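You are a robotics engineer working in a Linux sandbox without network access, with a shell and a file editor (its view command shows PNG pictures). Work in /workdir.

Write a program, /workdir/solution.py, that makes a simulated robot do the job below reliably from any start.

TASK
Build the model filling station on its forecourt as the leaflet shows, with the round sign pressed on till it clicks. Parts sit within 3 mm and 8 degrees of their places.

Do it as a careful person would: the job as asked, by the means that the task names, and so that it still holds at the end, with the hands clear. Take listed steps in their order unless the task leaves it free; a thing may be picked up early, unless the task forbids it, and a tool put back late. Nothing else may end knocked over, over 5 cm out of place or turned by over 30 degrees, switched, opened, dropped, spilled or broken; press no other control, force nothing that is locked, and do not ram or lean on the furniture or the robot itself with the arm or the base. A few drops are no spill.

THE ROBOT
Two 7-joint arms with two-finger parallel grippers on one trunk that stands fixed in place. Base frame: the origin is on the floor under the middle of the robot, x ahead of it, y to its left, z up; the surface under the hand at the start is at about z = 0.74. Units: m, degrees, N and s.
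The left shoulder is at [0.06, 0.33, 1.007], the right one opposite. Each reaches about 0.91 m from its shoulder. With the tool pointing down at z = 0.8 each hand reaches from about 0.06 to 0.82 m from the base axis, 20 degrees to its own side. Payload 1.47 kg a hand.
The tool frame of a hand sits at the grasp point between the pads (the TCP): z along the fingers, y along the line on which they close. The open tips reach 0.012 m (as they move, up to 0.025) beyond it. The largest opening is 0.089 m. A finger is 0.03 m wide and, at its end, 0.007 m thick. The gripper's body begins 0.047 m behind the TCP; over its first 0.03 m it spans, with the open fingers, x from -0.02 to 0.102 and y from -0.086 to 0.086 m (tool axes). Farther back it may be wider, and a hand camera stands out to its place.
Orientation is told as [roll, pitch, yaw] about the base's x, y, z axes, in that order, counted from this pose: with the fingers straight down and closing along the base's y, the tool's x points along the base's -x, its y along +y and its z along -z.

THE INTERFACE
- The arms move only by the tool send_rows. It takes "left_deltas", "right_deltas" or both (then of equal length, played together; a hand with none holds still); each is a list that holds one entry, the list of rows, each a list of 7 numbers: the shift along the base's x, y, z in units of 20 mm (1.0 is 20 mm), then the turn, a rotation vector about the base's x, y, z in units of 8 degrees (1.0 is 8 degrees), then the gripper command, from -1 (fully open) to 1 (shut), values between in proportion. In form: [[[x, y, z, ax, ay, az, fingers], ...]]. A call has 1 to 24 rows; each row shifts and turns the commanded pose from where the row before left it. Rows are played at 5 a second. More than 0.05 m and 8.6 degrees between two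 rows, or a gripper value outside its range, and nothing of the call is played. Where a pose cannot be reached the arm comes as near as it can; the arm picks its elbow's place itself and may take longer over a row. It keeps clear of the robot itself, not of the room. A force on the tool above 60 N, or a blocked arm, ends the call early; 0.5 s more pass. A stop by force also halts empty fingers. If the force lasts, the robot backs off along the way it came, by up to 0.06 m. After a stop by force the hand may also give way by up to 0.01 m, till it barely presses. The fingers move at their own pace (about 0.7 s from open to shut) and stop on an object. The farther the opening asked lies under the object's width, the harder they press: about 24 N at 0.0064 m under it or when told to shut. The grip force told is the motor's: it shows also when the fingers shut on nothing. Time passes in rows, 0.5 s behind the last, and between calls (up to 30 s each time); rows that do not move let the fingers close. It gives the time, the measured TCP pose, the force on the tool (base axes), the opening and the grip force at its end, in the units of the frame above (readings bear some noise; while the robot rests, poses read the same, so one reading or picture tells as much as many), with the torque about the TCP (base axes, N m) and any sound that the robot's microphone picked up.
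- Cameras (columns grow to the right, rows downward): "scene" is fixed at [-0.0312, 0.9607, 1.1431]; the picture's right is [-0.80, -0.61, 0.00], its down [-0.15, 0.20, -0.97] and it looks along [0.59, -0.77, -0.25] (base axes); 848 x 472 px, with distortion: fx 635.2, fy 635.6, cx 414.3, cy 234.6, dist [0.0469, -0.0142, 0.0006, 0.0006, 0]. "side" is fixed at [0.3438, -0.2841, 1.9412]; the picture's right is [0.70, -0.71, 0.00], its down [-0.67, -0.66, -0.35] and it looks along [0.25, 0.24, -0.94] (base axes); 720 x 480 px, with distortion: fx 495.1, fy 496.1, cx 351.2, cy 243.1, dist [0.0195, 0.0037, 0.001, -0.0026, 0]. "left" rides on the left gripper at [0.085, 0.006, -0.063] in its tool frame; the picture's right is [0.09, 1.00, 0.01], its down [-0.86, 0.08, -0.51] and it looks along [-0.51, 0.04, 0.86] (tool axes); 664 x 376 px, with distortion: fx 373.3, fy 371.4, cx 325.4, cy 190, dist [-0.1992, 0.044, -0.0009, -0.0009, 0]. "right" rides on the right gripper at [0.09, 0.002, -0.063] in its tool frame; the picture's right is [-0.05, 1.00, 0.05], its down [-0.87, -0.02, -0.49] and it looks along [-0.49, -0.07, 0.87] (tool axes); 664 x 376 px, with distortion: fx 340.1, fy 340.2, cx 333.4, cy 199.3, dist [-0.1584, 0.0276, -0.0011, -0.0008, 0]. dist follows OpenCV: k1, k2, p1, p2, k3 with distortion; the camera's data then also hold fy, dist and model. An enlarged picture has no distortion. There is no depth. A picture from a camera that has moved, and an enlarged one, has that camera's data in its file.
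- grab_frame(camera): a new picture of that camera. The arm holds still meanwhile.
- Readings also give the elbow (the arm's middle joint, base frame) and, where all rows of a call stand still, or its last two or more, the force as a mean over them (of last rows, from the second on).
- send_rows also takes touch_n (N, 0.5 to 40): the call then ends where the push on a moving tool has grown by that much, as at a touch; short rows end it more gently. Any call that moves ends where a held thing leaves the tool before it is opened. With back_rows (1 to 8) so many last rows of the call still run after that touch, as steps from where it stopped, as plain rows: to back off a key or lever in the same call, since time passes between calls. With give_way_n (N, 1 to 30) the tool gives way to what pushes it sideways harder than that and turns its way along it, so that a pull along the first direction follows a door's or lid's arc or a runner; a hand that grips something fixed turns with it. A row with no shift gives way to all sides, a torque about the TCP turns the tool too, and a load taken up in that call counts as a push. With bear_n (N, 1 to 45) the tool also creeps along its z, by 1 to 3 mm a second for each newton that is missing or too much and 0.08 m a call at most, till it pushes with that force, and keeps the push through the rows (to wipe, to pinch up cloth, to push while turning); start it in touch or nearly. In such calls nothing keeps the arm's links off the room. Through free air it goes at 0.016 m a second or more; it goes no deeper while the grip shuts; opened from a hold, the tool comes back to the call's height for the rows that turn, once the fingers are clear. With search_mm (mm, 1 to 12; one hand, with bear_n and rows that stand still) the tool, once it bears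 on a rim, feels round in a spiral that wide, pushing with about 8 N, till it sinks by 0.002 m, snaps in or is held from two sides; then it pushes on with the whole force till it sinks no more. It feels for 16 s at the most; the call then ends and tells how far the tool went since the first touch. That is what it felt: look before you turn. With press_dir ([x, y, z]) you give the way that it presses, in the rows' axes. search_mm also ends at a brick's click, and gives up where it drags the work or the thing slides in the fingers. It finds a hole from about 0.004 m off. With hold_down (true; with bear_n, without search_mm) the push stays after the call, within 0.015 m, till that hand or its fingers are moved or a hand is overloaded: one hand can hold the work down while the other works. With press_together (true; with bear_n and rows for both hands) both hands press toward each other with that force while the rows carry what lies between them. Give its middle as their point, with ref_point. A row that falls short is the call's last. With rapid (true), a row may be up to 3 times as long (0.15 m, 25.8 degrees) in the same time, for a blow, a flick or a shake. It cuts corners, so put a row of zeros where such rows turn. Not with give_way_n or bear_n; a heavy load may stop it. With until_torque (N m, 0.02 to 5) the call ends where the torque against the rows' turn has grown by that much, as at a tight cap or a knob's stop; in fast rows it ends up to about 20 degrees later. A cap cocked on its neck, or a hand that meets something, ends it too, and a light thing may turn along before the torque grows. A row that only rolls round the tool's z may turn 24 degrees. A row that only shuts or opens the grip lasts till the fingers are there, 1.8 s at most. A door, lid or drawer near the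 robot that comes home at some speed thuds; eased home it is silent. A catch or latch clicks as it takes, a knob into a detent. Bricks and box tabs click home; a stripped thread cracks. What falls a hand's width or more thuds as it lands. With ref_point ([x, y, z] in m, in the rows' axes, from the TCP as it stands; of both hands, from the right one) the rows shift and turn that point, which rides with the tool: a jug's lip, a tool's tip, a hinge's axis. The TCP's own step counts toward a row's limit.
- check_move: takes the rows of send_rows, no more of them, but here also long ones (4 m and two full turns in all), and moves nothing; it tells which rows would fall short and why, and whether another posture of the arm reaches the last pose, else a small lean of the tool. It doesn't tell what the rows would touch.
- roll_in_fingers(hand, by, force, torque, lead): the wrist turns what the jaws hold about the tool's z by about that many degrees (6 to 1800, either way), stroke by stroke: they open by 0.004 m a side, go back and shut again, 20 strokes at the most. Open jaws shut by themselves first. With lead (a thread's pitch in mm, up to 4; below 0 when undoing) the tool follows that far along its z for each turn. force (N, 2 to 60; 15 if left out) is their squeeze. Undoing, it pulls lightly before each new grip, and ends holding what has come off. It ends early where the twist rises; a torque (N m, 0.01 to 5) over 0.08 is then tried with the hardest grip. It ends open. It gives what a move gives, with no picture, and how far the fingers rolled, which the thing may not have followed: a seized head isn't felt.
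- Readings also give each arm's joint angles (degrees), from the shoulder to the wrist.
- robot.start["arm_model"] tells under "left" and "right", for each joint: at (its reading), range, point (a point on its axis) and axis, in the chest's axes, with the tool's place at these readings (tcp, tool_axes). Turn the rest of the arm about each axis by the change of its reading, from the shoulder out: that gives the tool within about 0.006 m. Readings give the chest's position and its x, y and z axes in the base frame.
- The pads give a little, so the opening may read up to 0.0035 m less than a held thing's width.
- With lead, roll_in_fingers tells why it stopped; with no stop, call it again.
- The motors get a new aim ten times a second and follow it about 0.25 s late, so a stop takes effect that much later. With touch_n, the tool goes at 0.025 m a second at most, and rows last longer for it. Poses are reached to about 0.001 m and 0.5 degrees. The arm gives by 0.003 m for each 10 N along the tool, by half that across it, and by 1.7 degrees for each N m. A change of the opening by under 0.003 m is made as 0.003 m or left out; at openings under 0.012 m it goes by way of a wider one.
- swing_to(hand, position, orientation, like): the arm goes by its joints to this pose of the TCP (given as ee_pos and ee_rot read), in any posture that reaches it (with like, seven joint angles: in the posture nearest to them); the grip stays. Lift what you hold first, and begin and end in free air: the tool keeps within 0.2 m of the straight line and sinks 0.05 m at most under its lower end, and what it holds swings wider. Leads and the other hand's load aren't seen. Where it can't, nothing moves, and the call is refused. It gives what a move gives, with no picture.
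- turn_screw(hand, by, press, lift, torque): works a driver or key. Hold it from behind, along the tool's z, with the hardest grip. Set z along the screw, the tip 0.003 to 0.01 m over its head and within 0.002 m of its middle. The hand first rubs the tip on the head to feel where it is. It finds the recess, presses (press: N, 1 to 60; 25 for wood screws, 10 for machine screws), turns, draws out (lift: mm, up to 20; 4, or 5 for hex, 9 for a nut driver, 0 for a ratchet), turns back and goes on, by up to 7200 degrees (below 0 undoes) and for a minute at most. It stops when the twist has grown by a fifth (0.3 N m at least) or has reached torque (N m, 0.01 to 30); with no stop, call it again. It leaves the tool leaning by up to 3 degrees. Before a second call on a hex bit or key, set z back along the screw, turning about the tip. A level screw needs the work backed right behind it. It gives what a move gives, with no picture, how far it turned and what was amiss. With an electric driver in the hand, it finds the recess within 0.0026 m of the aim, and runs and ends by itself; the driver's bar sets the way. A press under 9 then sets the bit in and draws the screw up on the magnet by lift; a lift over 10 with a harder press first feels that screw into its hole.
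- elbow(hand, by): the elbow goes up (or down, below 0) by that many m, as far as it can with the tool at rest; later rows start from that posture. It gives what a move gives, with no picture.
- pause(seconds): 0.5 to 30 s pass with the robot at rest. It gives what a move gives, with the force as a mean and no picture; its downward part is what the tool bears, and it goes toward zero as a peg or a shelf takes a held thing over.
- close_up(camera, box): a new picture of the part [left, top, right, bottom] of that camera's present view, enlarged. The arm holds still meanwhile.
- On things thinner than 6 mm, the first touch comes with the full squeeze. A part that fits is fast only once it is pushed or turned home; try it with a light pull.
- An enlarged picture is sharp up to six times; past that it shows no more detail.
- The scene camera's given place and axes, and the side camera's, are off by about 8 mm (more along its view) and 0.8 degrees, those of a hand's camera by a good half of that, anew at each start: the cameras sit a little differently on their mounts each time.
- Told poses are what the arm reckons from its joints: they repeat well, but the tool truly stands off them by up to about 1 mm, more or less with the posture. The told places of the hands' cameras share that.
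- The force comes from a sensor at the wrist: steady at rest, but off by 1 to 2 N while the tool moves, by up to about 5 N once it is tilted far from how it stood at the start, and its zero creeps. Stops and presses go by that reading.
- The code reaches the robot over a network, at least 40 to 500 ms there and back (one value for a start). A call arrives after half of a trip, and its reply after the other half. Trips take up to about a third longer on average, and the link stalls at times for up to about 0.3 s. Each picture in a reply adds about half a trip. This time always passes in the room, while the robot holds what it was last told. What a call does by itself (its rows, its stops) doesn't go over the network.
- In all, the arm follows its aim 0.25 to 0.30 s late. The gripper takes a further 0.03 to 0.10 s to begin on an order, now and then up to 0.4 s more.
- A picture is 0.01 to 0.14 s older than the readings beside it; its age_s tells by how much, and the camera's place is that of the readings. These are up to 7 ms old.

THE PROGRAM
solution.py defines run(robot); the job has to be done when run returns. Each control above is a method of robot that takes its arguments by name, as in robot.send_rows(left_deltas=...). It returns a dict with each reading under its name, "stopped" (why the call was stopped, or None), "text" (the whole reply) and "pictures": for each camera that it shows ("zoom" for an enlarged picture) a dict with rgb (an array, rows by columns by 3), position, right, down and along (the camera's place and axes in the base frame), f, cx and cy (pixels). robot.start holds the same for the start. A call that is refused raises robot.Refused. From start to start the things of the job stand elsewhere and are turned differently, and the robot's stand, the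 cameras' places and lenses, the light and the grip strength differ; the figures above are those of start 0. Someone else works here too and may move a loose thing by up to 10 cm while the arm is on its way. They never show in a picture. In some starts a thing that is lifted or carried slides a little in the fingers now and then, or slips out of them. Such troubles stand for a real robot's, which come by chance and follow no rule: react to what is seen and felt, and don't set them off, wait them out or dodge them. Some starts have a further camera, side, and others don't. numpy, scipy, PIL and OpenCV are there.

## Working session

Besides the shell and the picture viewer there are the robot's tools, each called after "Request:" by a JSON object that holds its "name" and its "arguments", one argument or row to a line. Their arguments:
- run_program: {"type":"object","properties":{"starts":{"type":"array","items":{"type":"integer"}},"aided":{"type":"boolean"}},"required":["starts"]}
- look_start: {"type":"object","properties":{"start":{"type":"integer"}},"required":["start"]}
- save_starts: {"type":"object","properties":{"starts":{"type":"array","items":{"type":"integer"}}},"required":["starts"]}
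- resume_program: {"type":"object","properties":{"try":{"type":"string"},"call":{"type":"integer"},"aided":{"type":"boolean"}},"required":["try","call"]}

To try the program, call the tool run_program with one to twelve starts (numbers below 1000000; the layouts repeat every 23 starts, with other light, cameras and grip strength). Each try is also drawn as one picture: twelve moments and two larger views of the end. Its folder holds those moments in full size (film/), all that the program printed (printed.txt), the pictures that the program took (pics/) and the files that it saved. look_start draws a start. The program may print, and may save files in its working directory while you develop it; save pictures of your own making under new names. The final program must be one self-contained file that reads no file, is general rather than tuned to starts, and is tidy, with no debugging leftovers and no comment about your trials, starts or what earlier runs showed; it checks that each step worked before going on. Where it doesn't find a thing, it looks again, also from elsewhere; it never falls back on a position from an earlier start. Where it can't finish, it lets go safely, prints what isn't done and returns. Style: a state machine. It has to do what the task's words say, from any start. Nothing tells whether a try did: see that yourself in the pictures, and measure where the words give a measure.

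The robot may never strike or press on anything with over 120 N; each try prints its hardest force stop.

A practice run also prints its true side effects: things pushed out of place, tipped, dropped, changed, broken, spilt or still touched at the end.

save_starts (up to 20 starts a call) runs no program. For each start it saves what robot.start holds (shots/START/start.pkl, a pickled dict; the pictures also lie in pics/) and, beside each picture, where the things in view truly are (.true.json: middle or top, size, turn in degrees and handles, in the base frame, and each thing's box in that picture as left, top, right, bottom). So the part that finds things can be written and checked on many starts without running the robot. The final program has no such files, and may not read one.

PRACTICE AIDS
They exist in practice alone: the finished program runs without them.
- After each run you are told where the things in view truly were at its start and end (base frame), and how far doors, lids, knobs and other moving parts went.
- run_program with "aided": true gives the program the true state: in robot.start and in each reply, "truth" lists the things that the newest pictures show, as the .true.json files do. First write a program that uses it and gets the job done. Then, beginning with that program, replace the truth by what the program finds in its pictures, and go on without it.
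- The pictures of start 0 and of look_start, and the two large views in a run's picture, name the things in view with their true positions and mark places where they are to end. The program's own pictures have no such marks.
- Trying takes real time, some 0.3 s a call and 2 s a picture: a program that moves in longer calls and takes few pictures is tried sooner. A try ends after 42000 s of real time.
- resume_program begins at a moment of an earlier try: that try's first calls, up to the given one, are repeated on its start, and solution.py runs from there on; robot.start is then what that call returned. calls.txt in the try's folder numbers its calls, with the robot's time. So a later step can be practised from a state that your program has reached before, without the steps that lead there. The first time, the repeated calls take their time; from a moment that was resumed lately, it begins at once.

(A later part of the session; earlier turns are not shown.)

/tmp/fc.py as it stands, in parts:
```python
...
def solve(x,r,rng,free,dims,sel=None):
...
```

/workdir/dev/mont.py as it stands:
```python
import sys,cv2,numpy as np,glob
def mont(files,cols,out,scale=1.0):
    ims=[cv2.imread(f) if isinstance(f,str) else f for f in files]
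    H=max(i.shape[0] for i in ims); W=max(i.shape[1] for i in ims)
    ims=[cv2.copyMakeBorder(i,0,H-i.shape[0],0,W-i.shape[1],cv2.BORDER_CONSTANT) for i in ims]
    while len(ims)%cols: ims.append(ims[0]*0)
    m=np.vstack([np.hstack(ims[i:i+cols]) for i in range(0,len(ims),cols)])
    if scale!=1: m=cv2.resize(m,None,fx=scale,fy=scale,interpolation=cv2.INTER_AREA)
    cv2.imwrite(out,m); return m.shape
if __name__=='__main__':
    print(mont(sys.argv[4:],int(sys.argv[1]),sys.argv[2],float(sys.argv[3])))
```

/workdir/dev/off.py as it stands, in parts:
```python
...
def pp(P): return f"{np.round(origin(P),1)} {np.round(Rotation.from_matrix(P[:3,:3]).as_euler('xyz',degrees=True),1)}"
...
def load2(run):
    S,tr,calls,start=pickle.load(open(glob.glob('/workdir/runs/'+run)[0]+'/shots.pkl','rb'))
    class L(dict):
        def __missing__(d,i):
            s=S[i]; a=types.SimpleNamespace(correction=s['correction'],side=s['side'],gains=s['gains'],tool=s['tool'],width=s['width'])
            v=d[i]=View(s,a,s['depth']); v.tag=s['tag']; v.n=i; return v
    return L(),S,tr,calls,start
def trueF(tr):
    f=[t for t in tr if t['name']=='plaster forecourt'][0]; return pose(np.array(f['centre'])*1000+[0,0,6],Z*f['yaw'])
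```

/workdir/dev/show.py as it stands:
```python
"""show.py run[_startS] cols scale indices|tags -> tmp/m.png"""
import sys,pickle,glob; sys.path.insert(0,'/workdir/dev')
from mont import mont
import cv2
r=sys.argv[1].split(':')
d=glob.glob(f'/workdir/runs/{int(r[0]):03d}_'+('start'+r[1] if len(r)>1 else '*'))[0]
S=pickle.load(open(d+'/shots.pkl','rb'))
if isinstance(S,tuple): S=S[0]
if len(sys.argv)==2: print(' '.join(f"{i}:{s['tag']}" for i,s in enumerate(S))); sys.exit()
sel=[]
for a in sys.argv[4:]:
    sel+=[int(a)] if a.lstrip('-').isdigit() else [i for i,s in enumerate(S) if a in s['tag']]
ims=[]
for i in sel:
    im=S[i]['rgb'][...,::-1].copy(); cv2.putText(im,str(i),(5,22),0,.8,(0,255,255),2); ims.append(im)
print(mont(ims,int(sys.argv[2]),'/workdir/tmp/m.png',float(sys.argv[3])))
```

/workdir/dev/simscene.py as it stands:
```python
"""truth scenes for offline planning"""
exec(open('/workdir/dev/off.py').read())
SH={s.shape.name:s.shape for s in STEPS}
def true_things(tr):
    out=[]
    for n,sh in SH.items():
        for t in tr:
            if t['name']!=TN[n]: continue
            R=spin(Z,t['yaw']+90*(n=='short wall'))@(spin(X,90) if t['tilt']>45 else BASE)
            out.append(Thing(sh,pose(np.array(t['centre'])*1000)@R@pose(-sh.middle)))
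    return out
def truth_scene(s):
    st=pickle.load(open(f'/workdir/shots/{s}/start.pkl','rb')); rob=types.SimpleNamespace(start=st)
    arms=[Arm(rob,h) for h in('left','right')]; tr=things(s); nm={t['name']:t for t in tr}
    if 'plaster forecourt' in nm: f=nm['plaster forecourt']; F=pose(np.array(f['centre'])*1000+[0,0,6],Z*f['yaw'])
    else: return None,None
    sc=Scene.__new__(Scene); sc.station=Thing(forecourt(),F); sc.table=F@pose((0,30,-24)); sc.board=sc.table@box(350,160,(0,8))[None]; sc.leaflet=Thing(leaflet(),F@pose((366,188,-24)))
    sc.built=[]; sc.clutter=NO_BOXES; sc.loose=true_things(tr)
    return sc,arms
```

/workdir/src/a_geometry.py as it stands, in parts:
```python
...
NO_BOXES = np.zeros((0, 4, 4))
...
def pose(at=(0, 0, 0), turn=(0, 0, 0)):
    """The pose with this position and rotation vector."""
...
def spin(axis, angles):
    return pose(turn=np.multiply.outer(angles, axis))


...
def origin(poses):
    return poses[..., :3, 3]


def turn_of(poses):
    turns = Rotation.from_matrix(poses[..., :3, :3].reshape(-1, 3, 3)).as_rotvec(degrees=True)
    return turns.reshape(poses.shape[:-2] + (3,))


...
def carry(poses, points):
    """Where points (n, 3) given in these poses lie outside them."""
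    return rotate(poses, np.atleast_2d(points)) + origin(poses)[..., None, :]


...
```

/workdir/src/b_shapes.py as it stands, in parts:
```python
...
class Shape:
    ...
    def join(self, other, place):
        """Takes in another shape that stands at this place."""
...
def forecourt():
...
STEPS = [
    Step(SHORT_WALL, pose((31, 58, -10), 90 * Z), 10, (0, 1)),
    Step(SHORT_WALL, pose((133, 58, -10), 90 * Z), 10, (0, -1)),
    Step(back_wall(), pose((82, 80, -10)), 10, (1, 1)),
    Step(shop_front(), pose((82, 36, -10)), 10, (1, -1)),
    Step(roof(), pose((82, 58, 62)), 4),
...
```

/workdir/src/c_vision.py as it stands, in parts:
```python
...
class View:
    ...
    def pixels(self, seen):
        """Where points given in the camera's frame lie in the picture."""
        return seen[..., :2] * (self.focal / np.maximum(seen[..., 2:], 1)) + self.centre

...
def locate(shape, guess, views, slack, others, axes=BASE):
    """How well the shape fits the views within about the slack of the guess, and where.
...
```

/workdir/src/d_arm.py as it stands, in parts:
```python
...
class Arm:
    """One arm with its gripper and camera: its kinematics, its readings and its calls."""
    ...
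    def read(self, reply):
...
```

```bash
cd /workdir && cat > tmp/r1.py <<'E'
exec(open('/workdir/dev/simscene.py').read())
sc,arms=truth_scene(0)
a=arms[0]; print(a.limits.tolist())
for lim in (32,24,18):
  a.limits[3,0]=lim
  for z in (770,810,850):
    o=''
    for tilt in (0,10,20,30,45,60):
        r=np.arange(600,1000,5.); T=pose(np.c_[a.shoulder[0]+r,0*r+a.shoulder[1],0*r+z])@spin(Y,-tilt)@spin(X,180)
        j,ok=a.solve(T); o+=f' {tilt}:{r[ok].max():.0f}'
    print(lim,z,o, j[ok][-1].round())
for run in sorted(glob.glob('/workdir/runs/02[234]_*')):
    V,S,tr,calls,start=load2(run.split('/')[-1]); F=trueF(tr); sh=[Arm(types.SimpleNamespace(start=start),h).shoulder for h in('left','right')]
    d=lambda p:min(norm((p-s)[:2]) for s in sh); L=true_things(tr)
    print(run[18:],np.round(origin(F)[:2]),round(np.degrees(np.arctan2(F[1,0],F[0,0]))),len(L),' '.join(f"{t.shape.name[:6]}:{d(t.middle):.0f}" for t in L if d(t.middle)>715),'| goals',' '.join(f"{st.shape.name[:6]}:{d(origin(F@st.goal)):.0f}" for st in STEPS if d(origin(F@st.goal))>715))
E
python3 tmp/r1.py
```

```text
[[-168.0, 168.0], [-109.0, 111.0], [-168.0, 168.0], [32.0, 174.0], [-168.0, 168.0], [15.0, 171.0], [-168.0, 168.0]]Traceback (most recent call last):
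  File "/workdir/tmp/r1.py", line 10, in <module>
    j,ok=a.solve(T); o+=f' {tilt}:{r[ok].max():.0f}'
                                   ~~~~~~~~~^^
    return umr_maximum(a, axis, None, out, keepdims, initial, where)
ValueError: zero-size array to reduction operation maximum which has no identity
```

```bash
cd /workdir && sed -i 's/r=np.arange(600,1000,5.)/r=np.arange(500,1000,5.)/; s/{r\[ok\].max():.0f}/{r[ok].max(initial=0):.0f}/; s/j\[ok\]\[-1\].round()/j[ok][-1:].round()/' tmp/r1.py && python3 tmp/r1.py
```

```text
[[-168.0, 168.0], [-109.0, 111.0], [-168.0, 168.0], [32.0, 174.0], [-168.0, 168.0], [15.0, 171.0], [-168.0, 168.0]]
32 770  0:720 10:760 20:800 30:830 45:0 60:0 []
32 810  0:720 10:760 20:800 30:835 45:870 60:0 []
32 850  0:715 10:760 20:800 30:835 45:870 60:0 []
24 770  0:725 10:765 20:800 30:835 45:865 60:0 []
24 810  0:720 10:765 20:800 30:835 45:870 60:0 []
24 850  0:715 10:760 20:800 30:835 45:875 60:0 []
18 770  0:725 10:765 20:805 30:835 45:865 60:0 []
18 810  0:720 10:765 20:805 30:835 45:870 60:0 []
18 850  0:715 10:760 20:800 30:835 45:875 60:0 []
start0 [626.  -5.] -86 13 column:737 column:727 pole:751 | goals 
start4 [696. -14.] 77 13 canopy:785 taxi:791 | goals column:730 pole:763 sign:763 taxi:739
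start1 [661.  30.] -82 13 shop f:716 column:797 column:791 pole:777 | goals short :737 short :717 long w:750 roof:729
start10 [614.  -7.] -88 13 column:724 | goals 
start18 [682.   8.] 81 13 canopy:754 taxi:799 | goals pole:734 sign:734 taxi:740
start19 [711. -23.] 83 13 canopy:768 taxi:862 | goals green :719 column:740 pole:767 sign:767 taxi:757
start2 [653.   3.] -98 13 short :737 shop f:788 column:720 | goals 
start21 [634. 153.] -86 13 long w:716 column:786 column:772 pole:776 sign:718 | goals 
start3 [648.  89.] -85 13 shop f:720 column:761 column:759 pole:782 | goals short :719 long w:745 roof:726
start7 [ 665. -104.] 82 13 canopy:740 | goals pole:757 sign:757
start0 [626.  -5.] -86 13 column:737 column:727 pole:751 | goals 
start10 [614.  -7.] -88 13 column:724 | goals 
start13 [594. 157.] -88 13 column:740 column:725 pole:727 | goals 
start5 [651.  -6.] -83 13 short :722 long w:716 column:757 column:749 pole:773 | goals short :718 long w:726
```

```bash
cd /workdir && cat > tmp/h1.py <<'E'
exec(open('/workdir/dev/simscene.py').read())
V,S,tr,calls,start=load2('025_start13'); F=trueF(tr)
def ortho(v,c,z,hx,hy,k=4):
    xs=np.arange(-hx*k,hx*k)/k+c[0]; ys=c[1]-np.arange(-hy*k,hy*k)/k
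    P=np.stack(np.meshgrid(xs,ys,[z]),-1).reshape(-1,3)
    uv=v.pixels(carry(inv(v.camera)@F,P)).reshape(len(ys),len(xs),2).astype(np.float32)
    im=cv2.remap(v.rgb[...,::-1].copy(),uv,None,cv2.INTER_CUBIC)
    for i in range(0,len(xs),10*k):
        for j in range(0,len(ys),10*k): cv2.circle(im,(i,j),1,(0,0,255),-1)
    return im
for n in (48,49,50,51): print(n,np.round(carry(inv(F),origin(V[n].camera))))
mont([ortho(V[n],(-265,100),-4,70,70) for n in (48,49,51)],3,'/workdir/tmp/m.png')
E
python3 tmp/h1.py
```

```text
48 [[-165.  199.  251.]]
49 [[-390.  207.  249.]]
50 [[-284.    8.  250.]]
51 [[-326.  136.  187.]]
```

View /workdir/tmp/m.png

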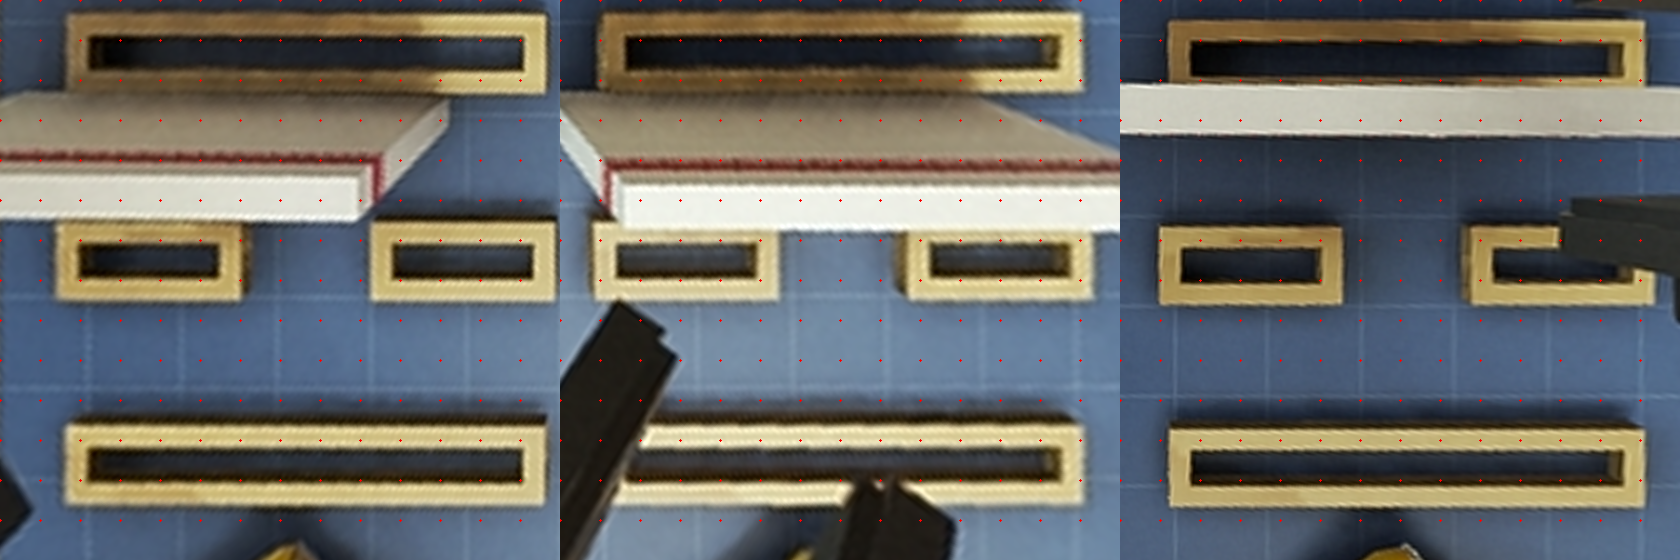

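```bash
cd /workdir && cat > tmp/r2.py <<'E'
exec(open('/workdir/dev/simscene.py').read())
for run,names in (('022_start4','taxi canopy'),('023_start7','taxi canopy'),('023_start18','taxi canopy'),('023_start19','taxi canopy pump column sign pole'),('023_start1','column pole'),('023_start3','column pole front'),('023_start21','column pole long'),('023_start2','wall front')):
    V,S,tr,calls,start=load2(run); F=trueF(tr); sh=[Arm(types.SimpleNamespace(start=start),h).shoulder for h in('left','right')]
    for t in true_things(tr):
        if not any(n in t.shape.name for n in names.split()): continue
        r=min([t.middle-s for s in sh],key=lambda v:norm(v[:2]))*[1,1,0]
        L=inv(F)@t.place
        print(run[9:],t.shape.name,np.round(origin(L)).tolist(),round(np.degrees(np.arctan2(L[1,0],L[0,0]))),'radial in part frame',np.round(r@t.place[:3,:3])[:2].tolist())
E
python3 tmp/r2.py; python3 dev/show.py 23:19 2 1 12 13 15 16
```

```text
4 canopy [316.0, -78.0, -16.0] -66 radial in part frame [758.0, -202.0]
4 taxi [-213.0, -206.0, -24.0] -24 radial in part frame [524.0, -593.0]
7 canopy [220.0, -70.0, -16.0] 59 radial in part frame [-690.0, -268.0]
7 taxi [-339.0, -133.0, -20.0] 39 radial in part frame [-465.0, -526.0]
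18 canopy [346.0, -79.0, -16.0] 103 radial in part frame [-753.0, 46.0]
18 taxi [-242.0, -215.0, -24.0] 28 radial in part frame [-198.0, -774.0]
19 red pump [183.0, 41.0, -16.0] -113 radial in part frame [631.0, 172.0]
19 green pump [274.0, 56.0, -16.0] 56 radial in part frame [-523.0, -357.0]
19 column [234.0, 150.0, -15.0] 81 radial in part frame [-539.0, -47.0]
19 column [276.0, 127.0, -15.0] 28 radial in part frame [-260.0, -499.0]
19 canopy [281.0, -79.0, -16.0] -124 radial in part frame [632.0, 438.0]
19 pole [319.0, 147.0, -16.0] -180 radial in part frame [-48.0, 542.0]
19 sign [210.0, 115.0, -9.0] 66 radial in part frame [-549.0, -0.0]
19 taxi [-204.0, -235.0, -24.0] 141 radial in part frame [-670.0, 542.0]
1 column [238.0, 151.0, -15.0] -19 radial in part frame [-292.0, 742.0]
1 column [265.0, 146.0, -15.0] -2 radial in part frame [-36.0, 790.0]
1 pole [303.0, 131.0, -16.0] -15 radial in part frame [-172.0, 758.0]
3 shop front [-263.0, 154.0, -16.0] 0 radial in part frame [29.0, 719.0]
3 column [222.0, 125.0, -16.0] 69 radial in part frame [646.0, 403.0]
3 column [248.0, 128.0, -16.0] -178 radial in part frame [92.0, -754.0]
3 pole [298.0, 157.0, -16.0] -169 radial in part frame [-82.0, -778.0]
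21 long wall [-262.0, 155.0, -16.0] 180 radial in part frame [45.0, -715.0]
21 column [210.0, 145.0, -16.0] -89 radial in part frame [-755.0, -219.0]
21 column [265.0, 145.0, -16.0] -92 radial in part frame [-745.0, -203.0]
21 pole [322.0, 160.0, -16.0] 165 radial in part frame [314.0, -709.0]
2 short wall [-302.0, 102.0, -16.0] 0 radial in part frame [-61.0, 735.0]
2 short wall [-219.0, 76.0, -16.0] -10 radial in part frame [-101.0, 702.0]
2 long wall [-263.0, 50.0, -16.0] -180 radial in part frame [21.0, -683.0]
2 shop front [-262.0, 155.0, -16.0] -180 radial in part frame [21.0, -788.0]
(754, 1328, 3)
```

View /workdir/tmp/m.png

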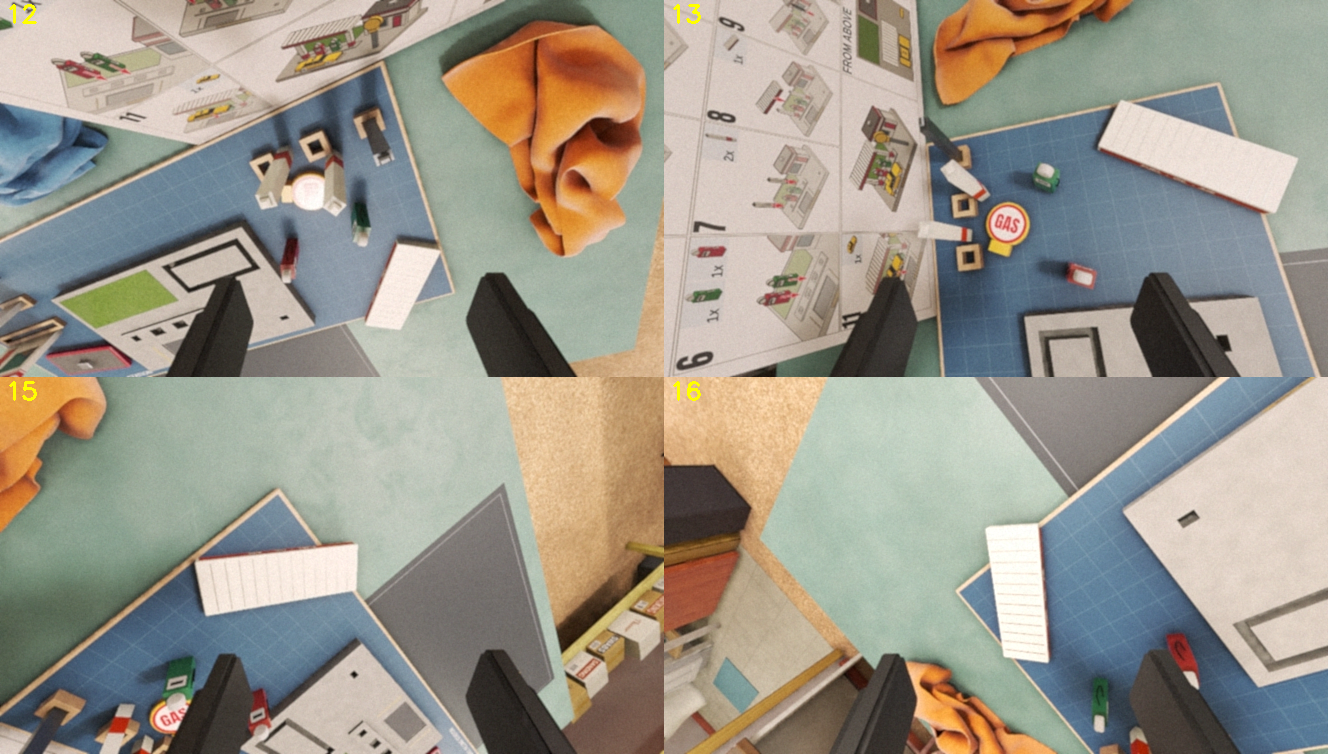

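```bash
cd /workdir && cat > tmp/c2.py <<'E'
exec(open('/workdir/dev/simscene.py').read())
sh=forecourt()
for run in ('025_start13','025_start0','025_start10'):
    V,S,tr,calls,start=load2(run); F=trueF(tr); print(run,pp(F))
    for n in range(4,12):
        s,P=max((locate(sh,F,[V[n]],(k,k,k,.5,.5,.7),NO_BOXES) for k in (2,3)),key=lambda p:p[0]); print('  ',n,S[n]['side'][0],f'{s:.2f}',pp(inv(F)@P),end='' if n%2==0 else '\n')
    print([(c[4][0][0],round(float(turn_of(inv(F)@c[9])[2]),1)) for c in calls if c[1]=='forecourt'])
    print([(n,[t['yaw'] for t in S[n]['truth'] if 'forecourt' in t['name']][0]) for n in (12,30,40,49)])
E
python3 tmp/c2.py
```

```text
025_start13 [594. 157. 754.] [  0.   0. -88.]
   4 r 0.90 [-1.9  2.1  2.1] [-0.2  0.  -0.3]   5 r 0.76 [ 1.7 -0.   1.1] [-0.1  0.2 -0.4]
   6 r 0.85 [ 0.3 -0.5  2. ] [ 0.1  0.2 -0.2]   7 r 0.78 [-0.1  2.8  1.8] [-0.3  0.2 -0.3]
   8 l 0.92 [ 3.6 -7.9  7. ] [ 0.1  0.1 -0.3]   9 l 0.93 [1.1 9.1 6.9] [-0.2  0.1 -0.3]
   10 l 0.89 [-10.5  -1.2   4.2] [-0.1 -0.  -0.4]   11 l 0.89 [ 7.2 -3.8  6.5] [ 0.2  0.2 -0. ]
[(28, 0.1), (29, -0.5), (30, 0.1), (31, -0.5), (36, 0.1), (37, -0.5), (38, 0.1), (39, -0.5), (44, 0.0), (45, -0.4), (46, 0.1), (47, -0.6), (52, 0.1), (53, -0.4), (54, 0.1), (55, -0.5), (60, 0.1), (61, -0.4), (62, 0.1), (63, -0.4), (68, 0.1), (69, -0.4), (70, 0.1), (71, -0.5), (76, 0.2), (77, -0.4)]
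[(12, -88.0), (30, -88.0), (40, -88.0), (49, -88.0)]
025_start0 [626.  -5. 764.] [  0.   0. -86.]
   4 r 0.87 [-3.2 -0.4 -0.9] [-0.3 -0.2  0.2]   5 r 0.81 [ 0.2  3.1 -1.2] [-0.2  0.4  0.3]
   6 r 0.87 [ 2.  -1.4 -0.9] [ 0.3 -0.1  0.2]   7 r 0.89 [ 0.  -2.7  0. ] [ 0.2 -0.3  0.2]
   8 l 0.88 [ 1.1  0.8 -1.7] [0.1 0.3 0.2]   9 l 0.88 [-0.6  1.4 -2. ] [-0.3  0.   0.1]
   10 l 0.85 [ 0.5 -0.6 -1.4] [ 0.1 -0.2  0.1]   11 l 0.85 [-1.4  0.3 -1.4] [-0.1 -0.1  0.1]
[(28, 0.2), (29, 0.1), (30, 0.3), (31, 0.1), (36, 0.2), (37, 0.2), (38, 0.2), (39, 0.2), (44, 0.1), (45, -0.1), (46, 0.1), (47, 0.0), (57, -0.0), (58, 0.2), (59, 0.1), (60, 0.2), (65, 0.3)]
[(12, -86.0), (30, -86.0), (40, -86.0), (49, -86.0)]
025_start10 [614.  -7. 772.] [  0.   0. -88.]
   4 r 0.96 [-1.  -7.9  2.2] [-0.5 -0.4 -0.3]   5 r 0.92 [ 9.8 -0.1  2.2] [ 0.4 -0.3 -0.4]
   6 r 0.94 [-2.5  3.6  5.9] [-0.2  0.3 -0.2]   7 r 0.91 [-5.7 -3.1  3.5] [-0.5 -0.  -0.2]
   8 l 0.91 [ 2.2 -5.5  0.8] [-0.3  0.1 -0.6]   9 l 0.90 [-1.4  5.5  1.4] [ 0.3 -0.1 -0.5]
   10 l 0.89 [-5.6 -1.9 -2.6] [ 0.1  0.3 -0.4]   11 l 0.93 [5.  1.9 3. ] [-0.1 -0.3 -0.6]
[(28, -0.6), (29, -0.5), (30, -0.6), (31, -0.5), (36, -0.6), (37, -0.5), (38, -0.6), (39, -0.5), (44, -0.7), (45, -1.3), (46, -0.7), (47, -1.3), (48, -0.8), (49, -1.2)]
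[(12, -88.0), (30, -88.0), (40, -88.0), (49, -88.0)]
```

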